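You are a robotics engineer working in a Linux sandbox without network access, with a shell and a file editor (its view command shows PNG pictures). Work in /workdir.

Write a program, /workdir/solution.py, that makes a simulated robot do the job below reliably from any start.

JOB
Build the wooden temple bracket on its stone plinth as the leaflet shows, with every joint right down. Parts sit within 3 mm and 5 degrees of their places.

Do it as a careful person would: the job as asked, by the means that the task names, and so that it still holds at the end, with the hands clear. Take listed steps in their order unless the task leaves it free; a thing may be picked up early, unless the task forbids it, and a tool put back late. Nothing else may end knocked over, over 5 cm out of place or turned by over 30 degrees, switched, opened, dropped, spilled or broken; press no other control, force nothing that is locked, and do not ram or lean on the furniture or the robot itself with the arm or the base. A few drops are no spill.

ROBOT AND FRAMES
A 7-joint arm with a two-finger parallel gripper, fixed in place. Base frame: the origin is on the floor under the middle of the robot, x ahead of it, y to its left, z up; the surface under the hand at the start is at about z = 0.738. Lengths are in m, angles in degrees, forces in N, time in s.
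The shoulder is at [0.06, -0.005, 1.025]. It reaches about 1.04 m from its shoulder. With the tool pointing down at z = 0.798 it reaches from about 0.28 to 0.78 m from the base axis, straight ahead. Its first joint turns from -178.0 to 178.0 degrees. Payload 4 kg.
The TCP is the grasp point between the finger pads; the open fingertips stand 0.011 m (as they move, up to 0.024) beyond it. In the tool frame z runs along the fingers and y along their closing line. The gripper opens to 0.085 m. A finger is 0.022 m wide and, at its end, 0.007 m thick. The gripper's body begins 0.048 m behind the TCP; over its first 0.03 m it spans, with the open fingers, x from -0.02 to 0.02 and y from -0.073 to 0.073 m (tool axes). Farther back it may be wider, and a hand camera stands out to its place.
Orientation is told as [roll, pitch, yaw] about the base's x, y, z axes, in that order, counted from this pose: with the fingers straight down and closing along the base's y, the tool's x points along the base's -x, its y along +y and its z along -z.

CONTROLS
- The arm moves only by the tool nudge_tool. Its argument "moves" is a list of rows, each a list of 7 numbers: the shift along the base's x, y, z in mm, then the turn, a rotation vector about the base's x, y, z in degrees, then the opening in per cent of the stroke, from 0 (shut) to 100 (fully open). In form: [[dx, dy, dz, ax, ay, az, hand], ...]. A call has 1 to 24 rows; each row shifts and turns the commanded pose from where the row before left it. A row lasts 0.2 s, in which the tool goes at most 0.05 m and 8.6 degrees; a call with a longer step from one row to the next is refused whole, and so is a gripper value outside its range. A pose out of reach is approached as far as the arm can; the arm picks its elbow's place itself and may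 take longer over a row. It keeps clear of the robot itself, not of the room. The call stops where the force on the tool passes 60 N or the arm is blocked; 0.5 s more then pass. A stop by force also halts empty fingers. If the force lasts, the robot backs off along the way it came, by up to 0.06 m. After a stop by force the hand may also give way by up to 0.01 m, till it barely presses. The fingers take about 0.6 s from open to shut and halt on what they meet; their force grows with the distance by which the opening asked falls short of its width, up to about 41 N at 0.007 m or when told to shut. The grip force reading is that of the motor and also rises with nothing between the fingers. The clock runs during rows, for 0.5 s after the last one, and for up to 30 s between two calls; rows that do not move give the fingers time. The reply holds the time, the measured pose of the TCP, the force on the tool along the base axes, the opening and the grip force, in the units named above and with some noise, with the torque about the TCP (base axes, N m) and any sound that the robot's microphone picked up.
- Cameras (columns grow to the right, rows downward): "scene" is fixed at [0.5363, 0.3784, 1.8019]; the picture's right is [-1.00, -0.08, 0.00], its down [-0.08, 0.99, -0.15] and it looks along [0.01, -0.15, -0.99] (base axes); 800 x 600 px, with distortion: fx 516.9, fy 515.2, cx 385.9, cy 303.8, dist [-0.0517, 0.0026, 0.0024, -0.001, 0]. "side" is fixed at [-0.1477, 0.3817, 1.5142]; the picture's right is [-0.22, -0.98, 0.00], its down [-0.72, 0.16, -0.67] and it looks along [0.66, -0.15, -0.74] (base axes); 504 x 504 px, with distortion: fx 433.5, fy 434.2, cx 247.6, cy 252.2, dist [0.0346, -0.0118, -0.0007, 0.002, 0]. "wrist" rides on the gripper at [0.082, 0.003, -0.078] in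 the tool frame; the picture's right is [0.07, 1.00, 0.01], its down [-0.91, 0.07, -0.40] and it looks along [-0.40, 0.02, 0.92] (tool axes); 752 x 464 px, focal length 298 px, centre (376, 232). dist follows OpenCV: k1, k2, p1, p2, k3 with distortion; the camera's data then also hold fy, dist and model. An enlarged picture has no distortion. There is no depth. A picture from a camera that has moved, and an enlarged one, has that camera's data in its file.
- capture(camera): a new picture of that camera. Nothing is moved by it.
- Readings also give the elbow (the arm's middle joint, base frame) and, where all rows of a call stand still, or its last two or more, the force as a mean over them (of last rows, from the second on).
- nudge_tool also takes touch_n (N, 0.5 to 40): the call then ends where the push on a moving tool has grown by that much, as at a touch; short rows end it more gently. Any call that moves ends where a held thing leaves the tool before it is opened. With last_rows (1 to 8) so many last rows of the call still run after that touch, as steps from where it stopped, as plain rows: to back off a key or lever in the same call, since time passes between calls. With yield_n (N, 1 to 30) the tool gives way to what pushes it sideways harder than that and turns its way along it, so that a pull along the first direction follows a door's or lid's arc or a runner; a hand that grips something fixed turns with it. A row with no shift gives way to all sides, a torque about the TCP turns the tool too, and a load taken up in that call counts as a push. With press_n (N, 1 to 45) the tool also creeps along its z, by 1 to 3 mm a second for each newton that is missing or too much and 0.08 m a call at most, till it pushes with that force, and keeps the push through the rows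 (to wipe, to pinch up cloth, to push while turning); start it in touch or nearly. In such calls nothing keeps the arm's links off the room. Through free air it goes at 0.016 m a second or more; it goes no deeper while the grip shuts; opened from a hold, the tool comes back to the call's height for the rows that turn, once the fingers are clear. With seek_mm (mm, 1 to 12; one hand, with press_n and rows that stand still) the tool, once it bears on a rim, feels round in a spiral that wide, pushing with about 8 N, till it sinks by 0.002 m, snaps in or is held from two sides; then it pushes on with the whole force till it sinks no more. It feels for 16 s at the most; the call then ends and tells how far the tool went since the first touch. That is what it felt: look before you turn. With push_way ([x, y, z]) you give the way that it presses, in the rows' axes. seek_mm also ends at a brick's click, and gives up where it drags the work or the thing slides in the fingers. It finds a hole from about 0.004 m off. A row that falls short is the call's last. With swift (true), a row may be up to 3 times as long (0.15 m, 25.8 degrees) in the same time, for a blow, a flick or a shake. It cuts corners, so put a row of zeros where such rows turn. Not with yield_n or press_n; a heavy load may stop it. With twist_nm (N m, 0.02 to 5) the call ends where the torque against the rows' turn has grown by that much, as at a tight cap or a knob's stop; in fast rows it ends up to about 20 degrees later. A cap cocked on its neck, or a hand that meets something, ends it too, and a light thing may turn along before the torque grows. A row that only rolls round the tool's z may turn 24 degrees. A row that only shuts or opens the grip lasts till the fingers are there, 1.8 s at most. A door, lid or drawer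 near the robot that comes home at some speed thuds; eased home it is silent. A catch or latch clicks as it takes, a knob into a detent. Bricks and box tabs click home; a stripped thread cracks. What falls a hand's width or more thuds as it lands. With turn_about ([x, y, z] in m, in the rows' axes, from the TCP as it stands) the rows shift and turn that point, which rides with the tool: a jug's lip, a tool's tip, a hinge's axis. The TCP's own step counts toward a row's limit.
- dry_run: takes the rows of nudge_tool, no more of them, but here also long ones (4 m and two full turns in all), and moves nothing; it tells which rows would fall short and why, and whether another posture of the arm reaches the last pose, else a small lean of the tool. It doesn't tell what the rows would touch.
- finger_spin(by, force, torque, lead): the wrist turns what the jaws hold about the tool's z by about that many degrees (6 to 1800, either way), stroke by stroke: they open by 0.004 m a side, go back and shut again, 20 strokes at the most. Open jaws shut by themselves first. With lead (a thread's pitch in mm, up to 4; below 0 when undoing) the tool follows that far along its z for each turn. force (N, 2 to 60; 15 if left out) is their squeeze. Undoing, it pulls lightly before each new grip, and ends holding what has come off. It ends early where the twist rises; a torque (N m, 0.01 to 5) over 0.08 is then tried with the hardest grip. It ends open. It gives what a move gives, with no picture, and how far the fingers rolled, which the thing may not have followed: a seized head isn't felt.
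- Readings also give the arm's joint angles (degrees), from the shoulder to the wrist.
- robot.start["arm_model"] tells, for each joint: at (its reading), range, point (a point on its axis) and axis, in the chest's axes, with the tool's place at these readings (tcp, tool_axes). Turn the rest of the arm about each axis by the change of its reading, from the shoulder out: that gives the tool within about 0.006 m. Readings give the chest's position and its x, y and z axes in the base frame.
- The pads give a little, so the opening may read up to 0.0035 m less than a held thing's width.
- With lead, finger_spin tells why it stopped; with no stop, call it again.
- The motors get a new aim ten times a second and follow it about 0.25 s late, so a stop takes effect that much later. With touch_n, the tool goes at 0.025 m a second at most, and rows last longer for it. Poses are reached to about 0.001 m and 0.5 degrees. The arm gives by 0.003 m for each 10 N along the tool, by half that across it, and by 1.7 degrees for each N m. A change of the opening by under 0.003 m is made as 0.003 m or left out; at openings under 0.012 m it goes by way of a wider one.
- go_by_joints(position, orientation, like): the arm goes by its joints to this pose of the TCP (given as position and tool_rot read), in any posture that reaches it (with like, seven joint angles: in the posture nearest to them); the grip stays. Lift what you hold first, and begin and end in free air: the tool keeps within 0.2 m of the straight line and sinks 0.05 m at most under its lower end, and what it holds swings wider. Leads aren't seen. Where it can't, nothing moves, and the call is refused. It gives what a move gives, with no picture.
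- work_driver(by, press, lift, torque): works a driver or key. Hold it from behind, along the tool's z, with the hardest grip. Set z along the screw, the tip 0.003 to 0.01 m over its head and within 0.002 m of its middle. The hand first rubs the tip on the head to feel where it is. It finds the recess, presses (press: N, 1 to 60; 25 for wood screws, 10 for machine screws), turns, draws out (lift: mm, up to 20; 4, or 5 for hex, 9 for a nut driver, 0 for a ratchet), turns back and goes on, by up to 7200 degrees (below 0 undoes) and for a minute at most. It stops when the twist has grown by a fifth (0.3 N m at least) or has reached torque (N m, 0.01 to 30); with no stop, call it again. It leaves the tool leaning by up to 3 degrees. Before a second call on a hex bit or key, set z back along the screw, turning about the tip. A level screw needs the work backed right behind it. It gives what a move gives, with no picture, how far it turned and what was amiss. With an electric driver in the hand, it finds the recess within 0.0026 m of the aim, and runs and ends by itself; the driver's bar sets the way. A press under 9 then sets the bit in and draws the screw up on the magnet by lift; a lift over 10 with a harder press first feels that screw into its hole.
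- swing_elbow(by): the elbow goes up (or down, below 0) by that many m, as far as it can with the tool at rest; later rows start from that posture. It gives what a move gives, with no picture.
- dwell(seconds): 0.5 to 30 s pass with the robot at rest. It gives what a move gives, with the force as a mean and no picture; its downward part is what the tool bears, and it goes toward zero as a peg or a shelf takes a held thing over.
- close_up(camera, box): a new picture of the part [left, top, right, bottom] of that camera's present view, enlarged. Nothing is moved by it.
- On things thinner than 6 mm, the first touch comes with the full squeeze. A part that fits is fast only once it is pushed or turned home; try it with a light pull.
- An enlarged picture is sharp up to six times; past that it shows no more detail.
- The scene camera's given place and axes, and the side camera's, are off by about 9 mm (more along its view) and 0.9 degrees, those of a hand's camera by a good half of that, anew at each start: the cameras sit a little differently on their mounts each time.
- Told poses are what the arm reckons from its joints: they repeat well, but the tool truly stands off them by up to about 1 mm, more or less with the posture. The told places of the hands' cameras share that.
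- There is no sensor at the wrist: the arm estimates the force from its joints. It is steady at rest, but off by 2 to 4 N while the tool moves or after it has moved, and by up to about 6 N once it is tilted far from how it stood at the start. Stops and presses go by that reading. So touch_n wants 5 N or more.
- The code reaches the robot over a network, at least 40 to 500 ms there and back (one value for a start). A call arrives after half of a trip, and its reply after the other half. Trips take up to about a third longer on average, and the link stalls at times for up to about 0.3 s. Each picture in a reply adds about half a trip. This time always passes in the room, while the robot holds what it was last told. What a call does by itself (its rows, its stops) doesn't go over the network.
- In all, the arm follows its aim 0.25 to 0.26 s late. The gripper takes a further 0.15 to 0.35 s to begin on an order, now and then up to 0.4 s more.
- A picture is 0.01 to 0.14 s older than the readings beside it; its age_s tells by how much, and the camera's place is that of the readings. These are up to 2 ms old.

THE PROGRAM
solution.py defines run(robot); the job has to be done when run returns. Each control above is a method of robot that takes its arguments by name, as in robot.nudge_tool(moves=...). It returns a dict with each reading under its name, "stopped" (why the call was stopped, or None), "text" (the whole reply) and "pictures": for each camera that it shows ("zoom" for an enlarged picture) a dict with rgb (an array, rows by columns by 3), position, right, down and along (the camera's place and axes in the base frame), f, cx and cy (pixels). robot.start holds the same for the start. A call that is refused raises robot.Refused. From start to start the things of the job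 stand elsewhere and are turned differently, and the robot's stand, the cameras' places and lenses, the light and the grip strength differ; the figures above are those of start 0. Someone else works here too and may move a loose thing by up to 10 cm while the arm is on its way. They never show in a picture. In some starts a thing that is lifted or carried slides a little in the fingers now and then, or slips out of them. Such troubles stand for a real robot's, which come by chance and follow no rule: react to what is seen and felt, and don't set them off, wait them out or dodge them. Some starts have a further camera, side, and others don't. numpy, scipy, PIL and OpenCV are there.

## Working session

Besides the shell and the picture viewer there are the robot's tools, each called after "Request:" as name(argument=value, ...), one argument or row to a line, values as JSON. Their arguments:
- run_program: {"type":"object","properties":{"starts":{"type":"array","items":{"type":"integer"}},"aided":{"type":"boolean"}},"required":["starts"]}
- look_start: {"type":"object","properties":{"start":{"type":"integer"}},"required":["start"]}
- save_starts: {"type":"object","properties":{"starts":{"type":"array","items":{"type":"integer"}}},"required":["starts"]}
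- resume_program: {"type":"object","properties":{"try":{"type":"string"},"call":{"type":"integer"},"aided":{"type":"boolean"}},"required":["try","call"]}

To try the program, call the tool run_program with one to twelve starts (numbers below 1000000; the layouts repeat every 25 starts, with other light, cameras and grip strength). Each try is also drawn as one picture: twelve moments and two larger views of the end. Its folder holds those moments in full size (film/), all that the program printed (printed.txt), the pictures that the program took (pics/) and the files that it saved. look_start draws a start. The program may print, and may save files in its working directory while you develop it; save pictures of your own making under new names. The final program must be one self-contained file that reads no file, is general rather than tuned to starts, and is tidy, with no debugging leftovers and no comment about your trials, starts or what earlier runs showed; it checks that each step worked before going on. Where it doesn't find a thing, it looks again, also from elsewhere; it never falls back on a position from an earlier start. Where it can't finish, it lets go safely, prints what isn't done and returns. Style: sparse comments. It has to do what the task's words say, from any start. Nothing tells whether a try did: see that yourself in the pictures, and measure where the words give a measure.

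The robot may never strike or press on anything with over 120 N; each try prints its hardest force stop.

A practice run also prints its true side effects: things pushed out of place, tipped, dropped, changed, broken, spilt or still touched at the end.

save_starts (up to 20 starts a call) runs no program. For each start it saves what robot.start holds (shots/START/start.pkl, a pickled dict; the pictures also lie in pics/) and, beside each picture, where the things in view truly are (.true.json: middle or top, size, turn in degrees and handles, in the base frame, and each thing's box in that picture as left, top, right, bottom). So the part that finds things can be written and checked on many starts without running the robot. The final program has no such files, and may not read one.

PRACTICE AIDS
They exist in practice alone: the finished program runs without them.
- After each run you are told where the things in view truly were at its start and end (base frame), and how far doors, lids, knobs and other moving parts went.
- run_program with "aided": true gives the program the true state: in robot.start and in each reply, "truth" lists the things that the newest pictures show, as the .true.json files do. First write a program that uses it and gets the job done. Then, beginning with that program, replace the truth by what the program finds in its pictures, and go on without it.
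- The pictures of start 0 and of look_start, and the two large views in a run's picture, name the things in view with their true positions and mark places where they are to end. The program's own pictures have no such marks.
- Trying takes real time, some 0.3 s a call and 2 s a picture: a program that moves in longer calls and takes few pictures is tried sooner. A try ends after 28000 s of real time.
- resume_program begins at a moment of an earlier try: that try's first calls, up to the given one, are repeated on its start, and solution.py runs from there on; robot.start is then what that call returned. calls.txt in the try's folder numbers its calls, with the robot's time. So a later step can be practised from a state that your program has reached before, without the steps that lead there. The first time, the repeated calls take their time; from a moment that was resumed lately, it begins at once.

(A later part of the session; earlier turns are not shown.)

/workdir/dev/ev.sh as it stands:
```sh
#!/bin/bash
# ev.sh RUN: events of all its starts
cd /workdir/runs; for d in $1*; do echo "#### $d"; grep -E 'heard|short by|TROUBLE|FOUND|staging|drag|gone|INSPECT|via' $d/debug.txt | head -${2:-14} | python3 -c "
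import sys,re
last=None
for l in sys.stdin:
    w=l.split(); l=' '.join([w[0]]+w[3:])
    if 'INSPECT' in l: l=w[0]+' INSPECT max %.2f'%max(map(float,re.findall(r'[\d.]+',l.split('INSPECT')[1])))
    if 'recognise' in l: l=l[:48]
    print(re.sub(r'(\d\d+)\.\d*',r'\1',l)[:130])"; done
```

Request:
run_program(
  starts=[25,38,36,26,29,33,35,39,40,42,43,44],
)

```text
start 25: the program ran to its end; ended at 975 s after 424 calls; force stops 0; side effects: none; picture: runs/030_start25/film.png
truly, at the start (base frame, m): stone plinth middle [0.566, 0.321, 0.762], turned 59.0 degrees; round column middle [0.723, 0.187, 0.768], turned 159.0 degrees; large cross block middle [0.667, 0.106, 0.753], turned 108.0 degrees; short blue arm middle [0.286, 0.387, 0.753], turned 133.0 degrees; short green arm middle [0.442, 0.225, 0.753], turned 170.0 degrees; grooved block middle [0.76, -0.074, 0.748], turned -116.0 degrees; grooved block middle [0.893, 0.253, 0.748], turned -167.0 degrees; grooved block middle [0.534, 0.147, 0.748], turned 135.0 degrees; grooved block middle [0.643, 0.008, 0.748], turned -23.0 degrees; small cross block middle [0.599, 0.155, 0.748], turned -57.0 degrees; long blue arm middle [0.29, 0.572, 0.753], turned -122.0 degrees; long green arm middle [0.417, 0.468, 0.753], turned 47.0 degrees; grooved block middle [0.75, 0.141, 0.748], turned 61.0 degrees; grooved block middle [0.756, 0.035, 0.748], turned -84.0 degrees; grooved block middle [0.875, 0.128, 0.748], turned -107.0 degrees; grooved block middle [0.716, 0.249, 0.748], turned 153.0 degrees
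truly, at the end (base frame, m): stone plinth middle [0.566, 0.321, 0.762], turned 59.0 degrees; round column middle [0.723, 0.187, 0.768], turned 159.0 degrees; large cross block middle [0.667, 0.106, 0.753], turned 108.0 degrees; short blue arm middle [0.286, 0.387, 0.753], turned 133.0 degrees; short green arm middle [0.442, 0.225, 0.753], turned 170.0 degrees; grooved block middle [0.76, -0.074, 0.748], turned -116.0 degrees; grooved block middle [0.893, 0.253, 0.748], turned -167.0 degrees; grooved block middle [0.534, 0.147, 0.748], turned 135.0 degrees; grooved block middle [0.643, 0.008, 0.748], turned -23.0 degrees; small cross block middle [0.599, 0.155, 0.748], turned -57.0 degrees; long blue arm middle [0.29, 0.572, 0.753], turned -122.0 degrees; long green arm middle [0.417, 0.468, 0.753], turned 47.0 degrees; grooved block middle [0.75, 0.141, 0.748], turned 61.0 degrees; grooved block middle [0.756, 0.035, 0.748], turned -84.0 degrees; grooved block middle [0.875, 0.128, 0.748], turned -107.0 degrees; grooved block middle [0.716, 0.249, 0.748], turned 153.0 degrees
Not done: column (step 2), large cross block (step 3), short blue arm (step 4), short green arm (step 5), small cross block (step 6), grooved block (step 7), grooved block (step 7), grooved block (step 7), grooved block (step 7), long blue arm (step 8), long green arm (step 9), grooved block (step 10), grooved block (step 10), grooved block (step 10), grooved block (step 10), blue beam (step 11), blue beam (step 11), green beam (step 12), green beam (step 12). The last trouble: None.
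424 END 19

start 38: the program ran to its end; ended at 1161 s after 475 calls; force stops 0; side effects: none; picture: runs/030_start38/film.png
truly, at the start (base frame, m): stone plinth middle [0.553, 0.311, 0.76], turned 58.0 degrees; round column middle [0.774, -0.076, 0.768], turned -35.0 degrees; large cross block middle [0.569, 0.134, 0.751], turned -165.0 degrees; short blue arm middle [0.351, 0.294, 0.751], turned 126.0 degrees; short green arm middle [0.252, 0.442, 0.751], turned -176.0 degrees; grooved block middle [0.565, 0.025, 0.746], turned 86.0 degrees; grooved block middle [0.488, 0.15, 0.746], turned 66.0 degrees; grooved block middle [0.741, 0.002, 0.746], turned -65.0 degrees; grooved block middle [0.636, 0.205, 0.746], turned 179.0 degrees; small cross block middle [0.665, -0.042, 0.746], turned 163.0 degrees; long blue arm middle [0.478, 0.469, 0.751], turned -146.0 degrees; long green arm middle [0.438, 0.516, 0.751], turned 48.0 degrees; grooved block middle [0.905, 0.164, 0.746], turned 16.0 degrees; grooved block middle [0.673, 0.067, 0.746], turned 164.0 degrees; grooved block middle [0.732, 0.169, 0.746], turned -130.0 degrees; grooved block middle [0.823, 0.118, 0.746], turned 8.0 degrees
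truly, at the end (base frame, m): stone plinth middle [0.553, 0.311, 0.76], turned 58.0 degrees; round column middle [0.774, -0.076, 0.768], turned -35.0 degrees; large cross block middle [0.569, 0.134, 0.751], turned -165.0 degrees; short blue arm middle [0.351, 0.294, 0.751], turned 126.0 degrees; short green arm middle [0.252, 0.442, 0.751], turned -176.0 degrees; grooved block middle [0.565, 0.025, 0.746], turned 86.0 degrees; grooved block middle [0.488, 0.15, 0.746], turned 66.0 degrees; grooved block middle [0.741, 0.002, 0.746], turned -65.0 degrees; grooved block middle [0.636, 0.205, 0.746], turned 179.0 degrees; small cross block middle [0.665, -0.042, 0.746], turned 163.0 degrees; long blue arm middle [0.478, 0.469, 0.751], turned -146.0 degrees; long green arm middle [0.438, 0.516, 0.751], turned 48.0 degrees; grooved block middle [0.905, 0.164, 0.746], turned 16.0 degrees; grooved block middle [0.673, 0.067, 0.746], turned 164.0 degrees; grooved block middle [0.732, 0.169, 0.746], turned -130.0 degrees; grooved block middle [0.823, 0.118, 0.746], turned 8.0 degrees
Not done: column (step 2), large cross block (step 3), short blue arm (step 4), short green arm (step 5), small cross block (step 6), grooved block (step 7), grooved block (step 7), grooved block (step 7), grooved block (step 7), long blue arm (step 8), long green arm (step 9), grooved block (step 10), grooved block (step 10), grooved block (step 10), grooved block (step 10), blue beam (step 11), blue beam (step 11), green beam (step 12), green beam (step 12). The last trouble: the hand was stopped on its way.
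214  the hand was stopped on its way
475 END 19

start 36: the program ran to its end; ended at 738 s after 430 calls; force stops 0; side effects: none; picture: runs/030_start36/film.png
truly, at the start (base frame, m): stone plinth middle [0.605, 0.214, 0.765], turned -29.0 degrees; round column middle [0.696, -0.146, 0.772], turned 66.0 degrees; large cross block middle [0.517, 0.121, 0.756], turned 80.0 degrees; short blue arm middle [0.263, 0.557, 0.756], turned -134.0 degrees; short green arm middle [0.16, 0.39, 0.756], turned 131.0 degrees; grooved block middle [0.796, 0.036, 0.751], turned -118.0 degrees; grooved block middle [0.31, 0.254, 0.751], turned -73.0 degrees; grooved block middle [0.714, -0.013, 0.751], turned -42.0 degrees; grooved block middle [0.578, 0.064, 0.751], turned -115.0 degrees; small cross block middle [0.663, 0.024, 0.751], turned -103.0 degrees; long blue arm middle [0.53, 0.308, 0.756], turned 57.0 degrees; long green arm middle [0.409, 0.417, 0.756], turned 50.0 degrees; grooved block middle [0.791, -0.032, 0.751], turned -10.0 degrees; grooved block middle [0.473, 0.011, 0.751], turned -99.0 degrees; grooved block middle [0.63, -0.052, 0.751], turned -103.0 degrees; grooved block middle [0.412, 0.073, 0.751], turned 4.0 degrees
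truly, at the end (base frame, m): stone plinth middle [0.605, 0.214, 0.765], turned -29.0 degrees; round column middle [0.605, 0.215, 0.806], turned 151.0 degrees; large cross block middle [0.605, 0.215, 0.842], turned -29.0 degrees; short blue arm middle [0.605, 0.216, 0.86], turned -29.0 degrees; short green arm middle [0.605, 0.216, 0.86], turned -119.0 degrees; grooved block middle [0.677, 0.177, 0.914], turned -118.0 degrees; grooved block middle [0.645, 0.288, 0.914], turned 151.0 degrees; grooved block middle [0.585, 0.178, 0.879], turned 61.0 degrees; grooved block middle [0.643, 0.195, 0.879], turned -28.0 degrees; small cross block middle [0.605, 0.216, 0.879], turned 151.0 degrees; long blue arm middle [0.605, 0.216, 0.895], turned 151.0 degrees; long green arm middle [0.605, 0.217, 0.895], turned 61.0 degrees; grooved block middle [0.566, 0.145, 0.914], turned -29.0 degrees; grooved block middle [0.626, 0.254, 0.879], turned 62.0 degrees; grooved block middle [0.533, 0.256, 0.914], turned -119.0 degrees; grooved block middle [0.568, 0.236, 0.879], turned 151.0 degrees
430 END 0

start 26: the program ran to its end; ended at 720 s after 433 calls; force stops 0; side effects: none; picture: runs/030_start26/film.png
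truly, at the start (base frame, m): stone plinth middle [0.581, 0.052, 0.758], turned -119.0 degrees; round column middle [0.686, -0.039, 0.765], turned 119.0 degrees; large cross block middle [0.387, -0.221, 0.749], turned -133.0 degrees; short blue arm middle [0.424, 0.153, 0.749], turned 112.0 degrees; short green arm middle [0.453, 0.269, 0.749], turned 110.0 degrees; grooved block middle [0.513, -0.097, 0.744], turned 104.0 degrees; grooved block middle [0.422, -0.323, 0.744], turned 147.0 degrees; grooved block middle [0.575, -0.11, 0.744], turned -149.0 degrees; grooved block middle [0.706, 0.012, 0.744], turned 41.0 degrees; small cross block middle [0.381, -0.072, 0.744], turned 36.0 degrees; long blue arm middle [0.608, 0.182, 0.749], turned -5.0 degrees; long green arm middle [0.589, 0.262, 0.749], turned -12.0 degrees; grooved block middle [0.618, -0.268, 0.744], turned 119.0 degrees; grooved block middle [0.712, 0.102, 0.744], turned -156.0 degrees; grooved block middle [0.621, -0.153, 0.744], turned -67.0 degrees; grooved block middle [0.53, -0.2, 0.744], turned -39.0 degrees
truly, at the end (base frame, m): stone plinth middle [0.581, 0.052, 0.758], turned -119.0 degrees; round column middle [0.582, 0.052, 0.799], turned -30.0 degrees; large cross block middle [0.582, 0.051, 0.834], turned -30.0 degrees; short blue arm middle [0.582, 0.051, 0.852], turned -120.0 degrees; short green arm middle [0.582, 0.051, 0.852], turned 150.0 degrees; grooved block middle [0.546, 0.072, 0.87], turned 150.0 degrees; grooved block middle [0.512, 0.091, 0.906], turned -120.0 degrees; grooved block middle [0.619, 0.03, 0.87], turned -30.0 degrees; grooved block middle [0.561, 0.015, 0.87], turned -120.0 degrees; small cross block middle [0.582, 0.051, 0.87], turned -120.0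 degrees; long blue arm middle [0.582, 0.051, 0.887], turned 60.0 degrees; long green arm middle [0.583, 0.051, 0.887], turned 150.0 degrees; grooved block middle [0.653, 0.011, 0.906], turned -119.0 degrees; grooved block middle [0.603, 0.088, 0.87], turned -120.0 degrees; grooved block middle [0.543, -0.019, 0.906], turned 150.0 degrees; grooved block middle [0.623, 0.122, 0.906], turned 151.0 degrees
433 END 0

start 29: the program ran to its end; ended at 694 s after 438 calls; force stops 0; side effects: none; picture: runs/030_start29/film.png
truly, at the start (base frame, m): stone plinth middle [0.516, 0.271, 0.764], turned -161.0 degrees; round column middle [0.62, 0.417, 0.771], turned -22.0 degrees; large cross block middle [0.69, 0.151, 0.755], turned -64.0 degrees; short blue arm middle [0.208, 0.548, 0.755], turned -56.0 degrees; short green arm middle [0.309, 0.431, 0.755], turned -40.0 degrees; grooved block middle [0.778, 0.345, 0.749], turned -92.0 degrees; grooved block middle [0.368, 0.356, 0.749], turned 104.0 degrees; grooved block middle [0.67, 0.04, 0.749], turned 175.0 degrees; grooved block middle [0.627, 0.106, 0.749], turned 110.0 degrees; small cross block middle [0.494, 0.381, 0.749], turned 103.0 degrees; long blue arm middle [0.524, 0.498, 0.755], turned -133.0 degrees; long green arm middle [0.435, 0.485, 0.755], turned 49.0 degrees; grooved block middle [0.617, 0.311, 0.749], turned -171.0 degrees; grooved block middle [0.811, 0.08, 0.749], turned -161.0 degrees; grooved block middle [0.698, 0.418, 0.749], turned -154.0 degrees; grooved block middle [0.763, 0.226, 0.749], turned 86.0 degrees
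truly, at the end (base frame, m): stone plinth middle [0.516, 0.271, 0.764], turned -161.0 degrees; round column middle [0.516, 0.271, 0.805], turned -71.0 degrees; large cross block middle [0.516, 0.271, 0.842], turned -162.0 degrees; short blue arm middle [0.516, 0.27, 0.86], turned 18.0 degrees; short green arm middle [0.516, 0.27, 0.86], turned 108.0 degrees; grooved block middle [0.595, 0.296, 0.916], turned -71.0 degrees; grooved block middle [0.558, 0.284, 0.879], turned -162.0 degrees; grooved block middle [0.542, 0.191, 0.916], turned -162.0 degrees; grooved block middle [0.53, 0.229, 0.879], turned -72.0 degrees; small cross block middle [0.517, 0.271, 0.879], turned -162.0 degrees; long blue arm middle [0.516, 0.27, 0.897], turned -162.0 degrees; long green arm middle [0.517, 0.27, 0.897], turned 108.0 degrees; grooved block middle [0.475, 0.257, 0.879], turned -162.0 degrees; grooved block middle [0.49, 0.349, 0.916], turned -162.0 degrees; grooved block middle [0.503, 0.312, 0.879], turned -72.0 degrees; grooved block middle [0.437, 0.245, 0.916], turned 108.0 degrees
220  the long blue arm is not where it was
438 END 0

start 33: the program ran to its end; ended at 883 s after 458 calls; force stops 0; side effects: none; picture: runs/030_start33/film.png
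truly, at the start (base frame, m): stone plinth middle [0.571, 0.159, 0.762], turned -176.0 degrees; round column middle [0.685, 0.15, 0.769], turned -138.0 degrees; large cross block middle [0.709, -0.087, 0.753], turned -26.0 degrees; short blue arm middle [0.452, 0.474, 0.753], turned 81.0 degrees; short green arm middle [0.458, 0.332, 0.753], turned -106.0 degrees; grooved block middle [0.516, 0.004, 0.747], turned 57.0 degrees; grooved block middle [0.552, -0.157, 0.747], turned 27.0 degrees; grooved block middle [0.412, -0.252, 0.747], turned 128.0 degrees; grooved block middle [0.661, -0.193, 0.747], turned -51.0 degrees; small cross block middle [0.432, 0.047, 0.747], turned 23.0 degrees; long blue arm middle [0.657, 0.458, 0.753], turned -14.0 degrees; long green arm middle [0.691, 0.311, 0.753], turned -13.0 degrees; grooved block middle [0.627, -0.078, 0.747], turned -47.0 degrees; grooved block middle [0.643, 0.014, 0.747], turned -159.0 degrees; grooved block middle [0.562, 0.046, 0.747], turned -107.0 degrees; grooved block middle [0.444, 0.231, 0.747], turned -136.0 degrees
truly, at the end (base frame, m): stone plinth middle [0.573, 0.211, 0.762], turned -176.0 degrees; round column middle [0.573, 0.211, 0.805], turned 94.0 degrees; large cross block middle [0.574, 0.21, 0.843], turned 4.0 degrees; short blue arm middle [0.574, 0.21, 0.862], turned -176.0 degrees; short green arm middle [0.574, 0.21, 0.862], turned 94.0 degrees; grooved block middle [0.571, 0.256, 0.882], turned -86.0 degrees; grooved block middle [0.66, 0.215, 0.919], turned -86.0 degrees; grooved block middle [0.568, 0.296, 0.919], turned 4.0 degrees; grooved block middle [0.581, 0.125, 0.919], turned 3.0 degrees; small cross block middle [0.574, 0.21, 0.881], turned -86.0 degrees;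 long blue arm middle [0.574, 0.21, 0.899], turned 4.0 degrees; long green arm middle [0.574, 0.21, 0.899], turned 94.0 degrees; grooved block middle [0.489, 0.205, 0.919], turned 94.0 degrees; grooved block middle [0.577, 0.165, 0.881], turned 94.0 degrees; grooved block middle [0.619, 0.213, 0.882], turned 4.0 degrees; grooved block middle [0.529, 0.207, 0.882], turned 4.0 degrees
 78  the tower is not as it was
458 END 0

start 35: the program ran to its end; ended at 722 s after 431 calls; force stops 0; side effects: none; picture: runs/030_start35/film.png
truly, at the start (base frame, m): stone plinth middle [0.538, 0.29, 0.757], turned 180.0 degrees; round column middle [0.344, 0.206, 0.764], turned 54.0 degrees; large cross block middle [0.637, 0.027, 0.747], turned -153.0 degrees; short blue arm middle [0.322, 0.622, 0.748], turned -77.0 degrees; short green arm middle [0.315, 0.342, 0.747], turned -86.0 degrees; grooved block middle [0.592, -0.073, 0.742], turned 105.0 degrees; grooved block middle [0.721, 0.081, 0.742], turned -37.0 degrees; grooved block middle [0.453, -0.044, 0.742], turned 40.0 degrees; grooved block middle [0.577, 0.169, 0.742], turned 130.0 degrees; small cross block middle [0.592, 0.109, 0.742], turned 10.0 degrees; long blue arm middle [0.516, 0.577, 0.748], turned -179.0 degrees; long green arm middle [0.42, 0.474, 0.747], turned -9.0 degrees; grooved block middle [0.718, 0.155, 0.742], turned 54.0 degrees; grooved block middle [0.495, 0.052, 0.742], turned -6.0 degrees; grooved block middle [0.41, 0.096, 0.742], turned -46.0 degrees; grooved block middle [0.517, 0.144, 0.742], turned 147.0 degrees
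truly, at the end (base frame, m): stone plinth middle [0.538, 0.29, 0.757], turned 180.0 degrees; round column middle [0.538, 0.29, 0.799], turned -90.0 degrees; large cross block middle [0.539, 0.29, 0.837], turned -91.0 degrees; short blue arm middle [0.539, 0.29, 0.856], turned 179.0 degrees; short green arm middle [0.539, 0.289, 0.856], turned 89.0 degrees; grooved block middle [0.539, 0.376, 0.913], turned 180.0 degrees; grooved block middle [0.624, 0.289, 0.913], turned -90.0 degrees; grooved block middle [0.538, 0.205, 0.913], turned -1.0 degrees; grooved block middle [0.494, 0.29, 0.875], turned 179.0 degrees; small cross block middle [0.539, 0.29, 0.875], turned -91.0 degrees; long blue arm middle [0.539, 0.29, 0.893], turned 180.0 degrees; long green arm middle [0.538, 0.29, 0.893], turned 89.0 degrees; grooved block middle [0.538, 0.244, 0.875], turned 89.0 degrees; grooved block middle [0.454, 0.291, 0.913], turned -90.0 degrees; grooved block middle [0.539, 0.334, 0.875], turned 89.0 degrees; grooved block middle [0.584, 0.289, 0.875], turned 180.0 degrees
254  retry long green arm
431 END 0

start 39: the program ran to its end; ended at 1261 s after 591 calls; force stops 0; side effects: none; picture: runs/030_start39/film.png
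truly, at the start (base frame, m): stone plinth middle [0.512, 0.301, 0.761], turned -37.0 degrees; round column middle [0.807, 0.27, 0.768], turned -134.0 degrees; large cross block middle [0.664, 0.121, 0.752], turned 174.0 degrees; short blue arm middle [0.277, 0.333, 0.752], turned 49.0 degrees; short green arm middle [0.135, 0.419, 0.752], turned -84.0 degrees; grooved block middle [0.561, 0.125, 0.746], turned -62.0 degrees; grooved block middle [0.695, -0.069, 0.746], turned -41.0 degrees; grooved block middle [0.831, 0.332, 0.746], turned -125.0 degrees; grooved block middle [0.566, 0.019, 0.746], turned 130.0 degrees; small cross block middle [0.797, 0.016, 0.746], turned -28.0 degrees; long blue arm middle [0.282, 0.528, 0.752], turned -134.0 degrees; long green arm middle [0.443, 0.215, 0.752], turned -45.0 degrees; grooved block middle [0.749, 0.048, 0.746], turned -176.0 degrees; grooved block middle [0.656, 0.351, 0.746], turned 4.0 degrees; grooved block middle [0.617, 0.245, 0.746], turned -61.0 degrees; grooved block middle [0.721, 0.195, 0.746], turned 83.0 degrees
truly, at the end (base frame, m): stone plinth middle [0.512, 0.301, 0.761], turned -37.0 degrees; round column middle [0.513, 0.302, 0.804], turned -127.0 degrees; large cross block middle [0.513, 0.302, 0.842], turned 53.0 degrees; short blue arm middle [0.513, 0.302, 0.861], turned -37.0 degrees; short green arm middle [0.513, 0.302, 0.861], turned 52.0 degrees; grooved block middle [0.541, 0.338, 0.881], turned 53.0 degrees; grooved block middle [0.566, 0.371, 0.919], turned 143.0 degrees; grooved block middle [0.802, 0.316, 0.751], turned -143.0 degrees; grooved block middle [0.582, 0.25, 0.919], turned -127.0 degrees; small cross block middle [0.513, 0.302, 0.881], turned 53.0 degrees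; long blue arm middle [0.513, 0.302, 0.899], turned -37.0 degrees; long green arm middle [0.513, 0.302, 0.899], turned 53.0 degrees; grooved block middle [0.445, 0.355, 0.919], turned -127.0 degrees; grooved block middle [0.478, 0.329, 0.881], turned -37.0 degrees; grooved block middle [0.55, 0.275, 0.881], turned 143.0 degrees; grooved block middle [0.486, 0.267, 0.881], turned 53.0 degrees
Not done: grooved block (step 10), blue beam (step 11), blue beam (step 11), green beam (step 12), green beam (step 12). The last trouble: None.
591 END 5

start 40: the program ran to its end; ended at 778 s after 453 calls; force stops 0; side effects: none; picture: runs/030_start40/film.png
truly, at the start (base frame, m): stone plinth middle [0.481, 0.308, 0.761], turned -31.0 degrees; round column middle [0.675, 0.181, 0.768], turned -147.0 degrees; large cross block middle [0.587, 0.378, 0.752], turned 84.0 degrees; short blue arm middle [0.4, 0.179, 0.752], turned 133.0 degrees; short green arm middle [0.196, 0.353, 0.752], turned -34.0 degrees; grooved block middle [0.783, 0.349, 0.748], turned 95.0 degrees; grooved block middle [0.813, 0.242, 0.748], turned -86.0 degrees; grooved block middle [0.732, 0.173, 0.748], turned 148.0 degrees; grooved block middle [0.566, 0.45, 0.748], turned 47.0 degrees; small cross block middle [0.704, 0.075, 0.748], turned -17.0 degrees; long blue arm middle [0.409, 0.386, 0.752], turned -135.0 degrees; long green arm middle [0.194, 0.57, 0.752], turned 57.0 degrees; grooved block middle [0.683, -0.027, 0.748], turned 61.0 degrees; grooved block middle [0.518, 0.094, 0.748], turned 161.0 degrees; grooved block middle [0.599, 0.286, 0.748], turned -175.0 degrees; grooved block middle [0.53, 0.194, 0.748], turned -58.0 degrees
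truly, at the end (base frame, m): stone plinth middle [0.481, 0.308, 0.761], turned -31.0 degrees; round column middle [0.482, 0.308, 0.801], turned 149.0 degrees; large cross block middle [0.482, 0.308, 0.837], turned -120.0 degrees; short blue arm middle [0.481, 0.308, 0.854], turned 150.0 degrees; short green arm middle [0.482, 0.308, 0.854], turned 60.0 degrees; grooved block middle [0.411, 0.349, 0.908], turned 59.0 degrees; grooved block middle [0.521, 0.378, 0.908], turned -31.0 degrees; grooved block middle [0.551, 0.269, 0.908], turned 59.0 degrees; grooved block middle [0.502, 0.345, 0.873], turned 61.0 degrees; small cross block middle [0.482, 0.309, 0.873], turned 60.0 degrees; long blue arm middle [0.481, 0.309, 0.889], turned 150.0 degrees; long green arm middle [0.481, 0.308, 0.889], turned 60.0 degrees; grooved block middle [0.442, 0.238, 0.908], turned -31.0 degrees; grooved block middle [0.461, 0.272, 0.873], turned -120.0 degrees; grooved block middle [0.518, 0.288, 0.873], turned 150.0 degrees; grooved block middle [0.445, 0.33, 0.873], turned -30.0 degrees
128  the short green arm did not come up
453 END 0

start 42: the program ran to its end; ended at 807 s after 421 calls; force stops 0; side effects: none; picture: runs/030_start42/film.png
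truly, at the start (base frame, m): stone plinth middle [0.5, 0.333, 0.771], turned -107.0 degrees; round column middle [0.723, 0.118, 0.778], turned -166.0 degrees; large cross block middle [0.765, 0.062, 0.761], turned -155.0 degrees; short blue arm middle [0.348, 0.241, 0.761], turned -80.0 degrees; short green arm middle [0.106, 0.453, 0.761], turned -15.0 degrees; grooved block middle [0.602, 0.204, 0.756], turned -5.0 degrees; grooved block middle [0.511, 0.106, 0.756], turned -149.0 degrees; grooved block middle [0.655, 0.242, 0.756], turned 59.0 degrees; grooved block middle [0.438, 0.137, 0.756], turned -67.0 degrees; small cross block middle [0.506, 0.034, 0.756], turned 53.0 degrees; long blue arm middle [0.283, 0.52, 0.761], turned -129.0 degrees; long green arm middle [0.246, 0.585, 0.761], turned 38.0 degrees; grooved block middle [0.567, 0.021, 0.756], turned 0.0 degrees; grooved block middle [0.646, 0.008, 0.756], turned 130.0 degrees; grooved block middle [0.642, -0.077, 0.756], turned 116.0 degrees; grooved block middle [0.517, 0.193, 0.756], turned 134.0 degrees
truly, at the end (base frame, m): stone plinth middle [0.5, 0.333, 0.771], turned -107.0 degrees; round column middle [0.501, 0.332, 0.813], turned 163.0 degrees; large cross block middle [0.5, 0.332, 0.851], turned -17.0 degrees; short blue arm middle [0.501, 0.332, 0.87], turned 73.0 degrees; short green arm middle [0.501, 0.332, 0.87], turned -17.0 degrees; grooved block middle [0.514, 0.375, 0.89], turned 73.0 degrees; grooved block middle [0.477, 0.25, 0.927], turned 164.0 degrees; grooved block middle [0.543, 0.319, 0.889], turned 163.0 degrees; grooved block middle [0.458, 0.345, 0.89], turned -16.0 degrees; small cross block middle [0.501, 0.332, 0.889], turned -17.0 degrees; long blue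 arm middle [0.501, 0.332, 0.907], turned -107.0 degrees; long green arm middle [0.501, 0.331, 0.907], turned 163.0 degrees; grooved block middle [0.526, 0.414, 0.927], turned -16.0 degrees; grooved block middle [0.583, 0.307, 0.927], turned -107.0 degrees; grooved block middle [0.419, 0.355, 0.927], turned 73.0 degrees; grooved block middle [0.488, 0.289, 0.89], turned -107.0 degrees
421 END 0

start 43: the program ran to its end; ended at 860 s after 425 calls; force stops 0; side effects: none; picture: runs/030_start43/film.png
truly, at the start (base frame, m): stone plinth middle [0.51, 0.261, 0.772], turned 139.0 degrees; round column middle [0.614, 0.338, 0.778], turned -165.0 degrees; large cross block middle [0.682, 0.296, 0.763], turned 3.0 degrees; short blue arm middle [0.377, 0.143, 0.763], turned -38.0 degrees; short green arm middle [0.412, 0.185, 0.763], turned -36.0 degrees; grooved block middle [0.499, 0.1, 0.759], turned -160.0 degrees; grooved block middle [0.596, 0.047, 0.759], turned 127.0 degrees; grooved block middle [0.675, -0.052, 0.759], turned -20.0 degrees; grooved block middle [0.775, -0.057, 0.759], turned -133.0 degrees; small cross block middle [0.738, 0.144, 0.759], turned 178.0 degrees; long blue arm middle [0.231, 0.425, 0.763], turned 132.0 degrees; long green arm middle [0.447, 0.406, 0.763], turned 44.0 degrees; grooved block middle [0.777, 0.082, 0.759], turned -84.0 degrees; grooved block middle [0.653, 0.167, 0.759], turned -37.0 degrees; grooved block middle [0.678, 0.113, 0.759], turned -127.0 degrees; grooved block middle [0.685, -0.15, 0.759], turned -126.0 degrees
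truly, at the end (base frame, m): stone plinth middle [0.509, 0.261, 0.772], turned 139.0 degrees; round column middle [0.509, 0.261, 0.81], turned 139.0 degrees; large cross block middle [0.509, 0.261, 0.844], turned 48.0 degrees; short blue arm middle [0.509, 0.261, 0.861], turned 139.0 degrees; short green arm middle [0.509, 0.261, 0.861], turned 49.0 degrees; grooved block middle [0.479, 0.288, 0.879], turned 139.0 degrees; grooved block middle [0.536, 0.292, 0.879], turned -131.0 degrees; grooved block middle [0.568, 0.211, 0.912], turned 49.0 degrees; grooved block middle [0.458, 0.203, 0.912], turned -41.0 degrees; small cross block middle [0.509, 0.261, 0.879], turned 139.0 degrees; long blue arm middle [0.509, 0.261, 0.895], turned 139.0 degrees; long green arm middle [0.509, 0.261, 0.895], turned 49.0 degrees; grooved block middle [0.451, 0.311, 0.912], turned -131.0 degrees; grooved block middle [0.54, 0.235, 0.879], turned -41.0 degrees; grooved block middle [0.483, 0.231, 0.879], turned 49.0 degrees; grooved block middle [0.56, 0.319, 0.912], turned -41.0 degrees
425 END 0

start 44: the program ran to its end; ended at 1011 s after 487 calls; force stops 0; side effects: none; picture: runs/030_start44/film.png
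truly, at the start (base frame, m): stone plinth middle [0.55, 0.025, 0.757], turned -89.0 degrees; round column middle [0.591, -0.353, 0.765], turned -96.0 degrees; large cross block middle [0.407, -0.285, 0.748], turned 126.0 degrees; short blue arm middle [0.394, 0.01, 0.748], turned 116.0 degrees; short green arm middle [0.383, 0.253, 0.748], turned -88.0 degrees; grooved block middle [0.768, -0.249, 0.742], turned 7.0 degrees; grooved block middle [0.561, -0.154, 0.742], turned 162.0 degrees; grooved block middle [0.377, -0.181, 0.742], turned 68.0 degrees; grooved block middle [0.717, -0.142, 0.742], turned -72.0 degrees; small cross block middle [0.374, -0.086, 0.742], turned 25.0 degrees; long blue arm middle [0.514, 0.127, 0.748], turned 1.0 degrees; long green arm middle [0.534, 0.407, 0.748], turned -10.0 degrees; grooved block middle [0.481, -0.082, 0.742], turned 18.0 degrees; grooved block middle [0.653, -0.159, 0.742], turned -43.0 degrees; grooved block middle [0.507, -0.258, 0.742], turned 88.0 degrees; grooved block middle [0.378, -0.367, 0.742], turned -24.0 degrees
truly, at the end (base frame, m): stone plinth middle [0.55, 0.025, 0.757], turned -89.0 degrees; round column middle [0.55, 0.025, 0.801], turned -179.0 degrees; large cross block middle [0.551, 0.025, 0.839], turned 1.0 degrees; short blue arm middle [0.551, 0.025, 0.858], turned 91.0 degrees; short green arm middle [0.551, 0.025, 0.858], turned 1.0 degrees; grooved block middle [0.638, 0.027, 0.916], turned 91.0 degrees; grooved block middle [0.55, 0.07, 0.878], turned -89.0 degrees; grooved block middle [0.552, -0.062, 0.916], turned -179.0 degrees; grooved block middle [0.505, 0.024, 0.878], turned 2.0 degrees; small cross block middle [0.551, 0.025, 0.878], turned -89.0 degrees; long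 blue arm middle [0.551, 0.025, 0.896], turned 91.0 degrees; long green arm middle [0.551, 0.025, 0.896], turned 2.0 degrees; grooved block middle [0.552, -0.02, 0.878], turned 90.0 degrees; grooved block middle [0.596, 0.026, 0.878], turned 2.0 degrees; grooved block middle [0.55, 0.111, 0.916], turned -179.0 degrees; grooved block middle [0.464, 0.022, 0.916], turned -88.0 degrees
487 END 0
```

```bash
cd /workdir; dev/ev.sh 030 8; wc -l src/*.py
```

```text
#### 030_start25
53 === staging green beam [491 378 747] 0.00 ([385 281 747] 0.00 4.50 12 15 [0. 0. 1.])
66 === staging green beam [385 281 747] 0.00 ([385 281 747] 0.00 7 12 15 [0. 0. 1.])
81 === staging green beam [385 281 747] 0.00 ([385 281 747] 0.00 7 12 15 [0. 0. 1.])
94 === staging green beam [385 281 747] 0.00 ([385 281 747] 0.00 7 12 15 [0. 0. 1.])
107 === staging green beam [385 281 747] 0.00 ([385 281 747] 0.00 7 12 15 [0. 0. 1.])
120 === staging green beam [385 281 747] 0.00 ([385 281 747] 0.00 7 12 15 [0. 0. 1.])
133 === staging green beam [385 281 747] 0.00 ([385 281 747] 0.00 7 12 15 [0. 0. 1.])
146 === staging green beam [385 281 747] 0.00 ([385 281 747] 0.00 7 12 15 [0. 0. 1.])
#### 030_start26
431 INSPECT max 1.93
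#### 030_start29
220 TROUBLE the long blue arm is not where it was
235 FOUND long blue arm [470 415 754] 0.91 0.61 0.52
436 INSPECT max 1.19
#### 030_start33
55 === staging green beam [703 243 747] 0.00 ([ 430 -102 747] 0.00 7 13 15 [0. 0. 1.])
78 TROUBLE the tower is not as it was
456 INSPECT max 2.10
#### 030_start35
254 TROUBLE retry long green arm
429 INSPECT max 1.98
#### 030_start36
429 INSPECT max 3.02
#### 030_start38
72 FOUND grooved block [672 67 746] 0.66 0.64 0.85
80 FOUND grooved block [731 169 746] 0.82 1.16 0.75
87 FOUND grooved block [821 118 745] 0.74 0.18 0.25
103 FOUND grooved block [902 165 746] 0.86 0.31 0.56
103 === staging blue beam [511 424 745] 0.00 ([351 371 745] 0.00 7 10 15 [0. 0. 1.])
115 === staging blue beam [351 371 745] 0.00 ([351 371 745] 0.00 7 10 15 [0. 0. 1.])
128 === staging blue beam [351 371 745] 0.00 ([351 371 745] 0.00 7 10 15 [0. 0. 1.])
141 === staging blue beam [351 371 745] 0.00 ([351 371 745] 0.00 7 10 15 [0. 0. 1.])
#### 030_start39
56 === staging grooved block [831 332 746] 0.00 None
275 === staging grooved block [831 332 746] 0.00 None
293 === staging grooved block [831 332 746] 0.00 None
313 === staging grooved block [831 332 746] 0.00 None
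313 === drag grooved block [831 332 746] (40 [-27 -21 0. ])
333 FOUND grooved block [826 330 747] 0.74 0.41 0.49
333 === staging grooved block [826 330 746] 0.00 None
333 === drag grooved block [826 330 746] (40 [-20 -28 0. ])
#### 030_start40
69 FOUND small cross block [703 74 748] 0.74 0.57 1.10
128 TROUBLE the short green arm did not come up
144 FOUND short green arm [193 353 752] 0.91 0.11 0.70
451 INSPECT max 2.12
#### 030_start42
419 INSPECT max 1.09
#### 030_start43
423 INSPECT max 1.25
#### 030_start44
81 FOUND grooved block [ 768 -248 743] 0.95 0.11 0.27
110 FOUND long green arm [533 406 748] 0.88 0.17 0.47
126 FOUND grooved block [ 378 -366 742] 0.81 0.30 0.45
485 INSPECT max 1.71
   324 src/a_geom.py
   323 src/b_fit.py
   164 src/c_arm.py
   343 src/d_find.py
   198 src/e_plan.py
   460 src/f_site.py
   464 src/g_build.py
     4 src/z_run.py
  2280 total
```

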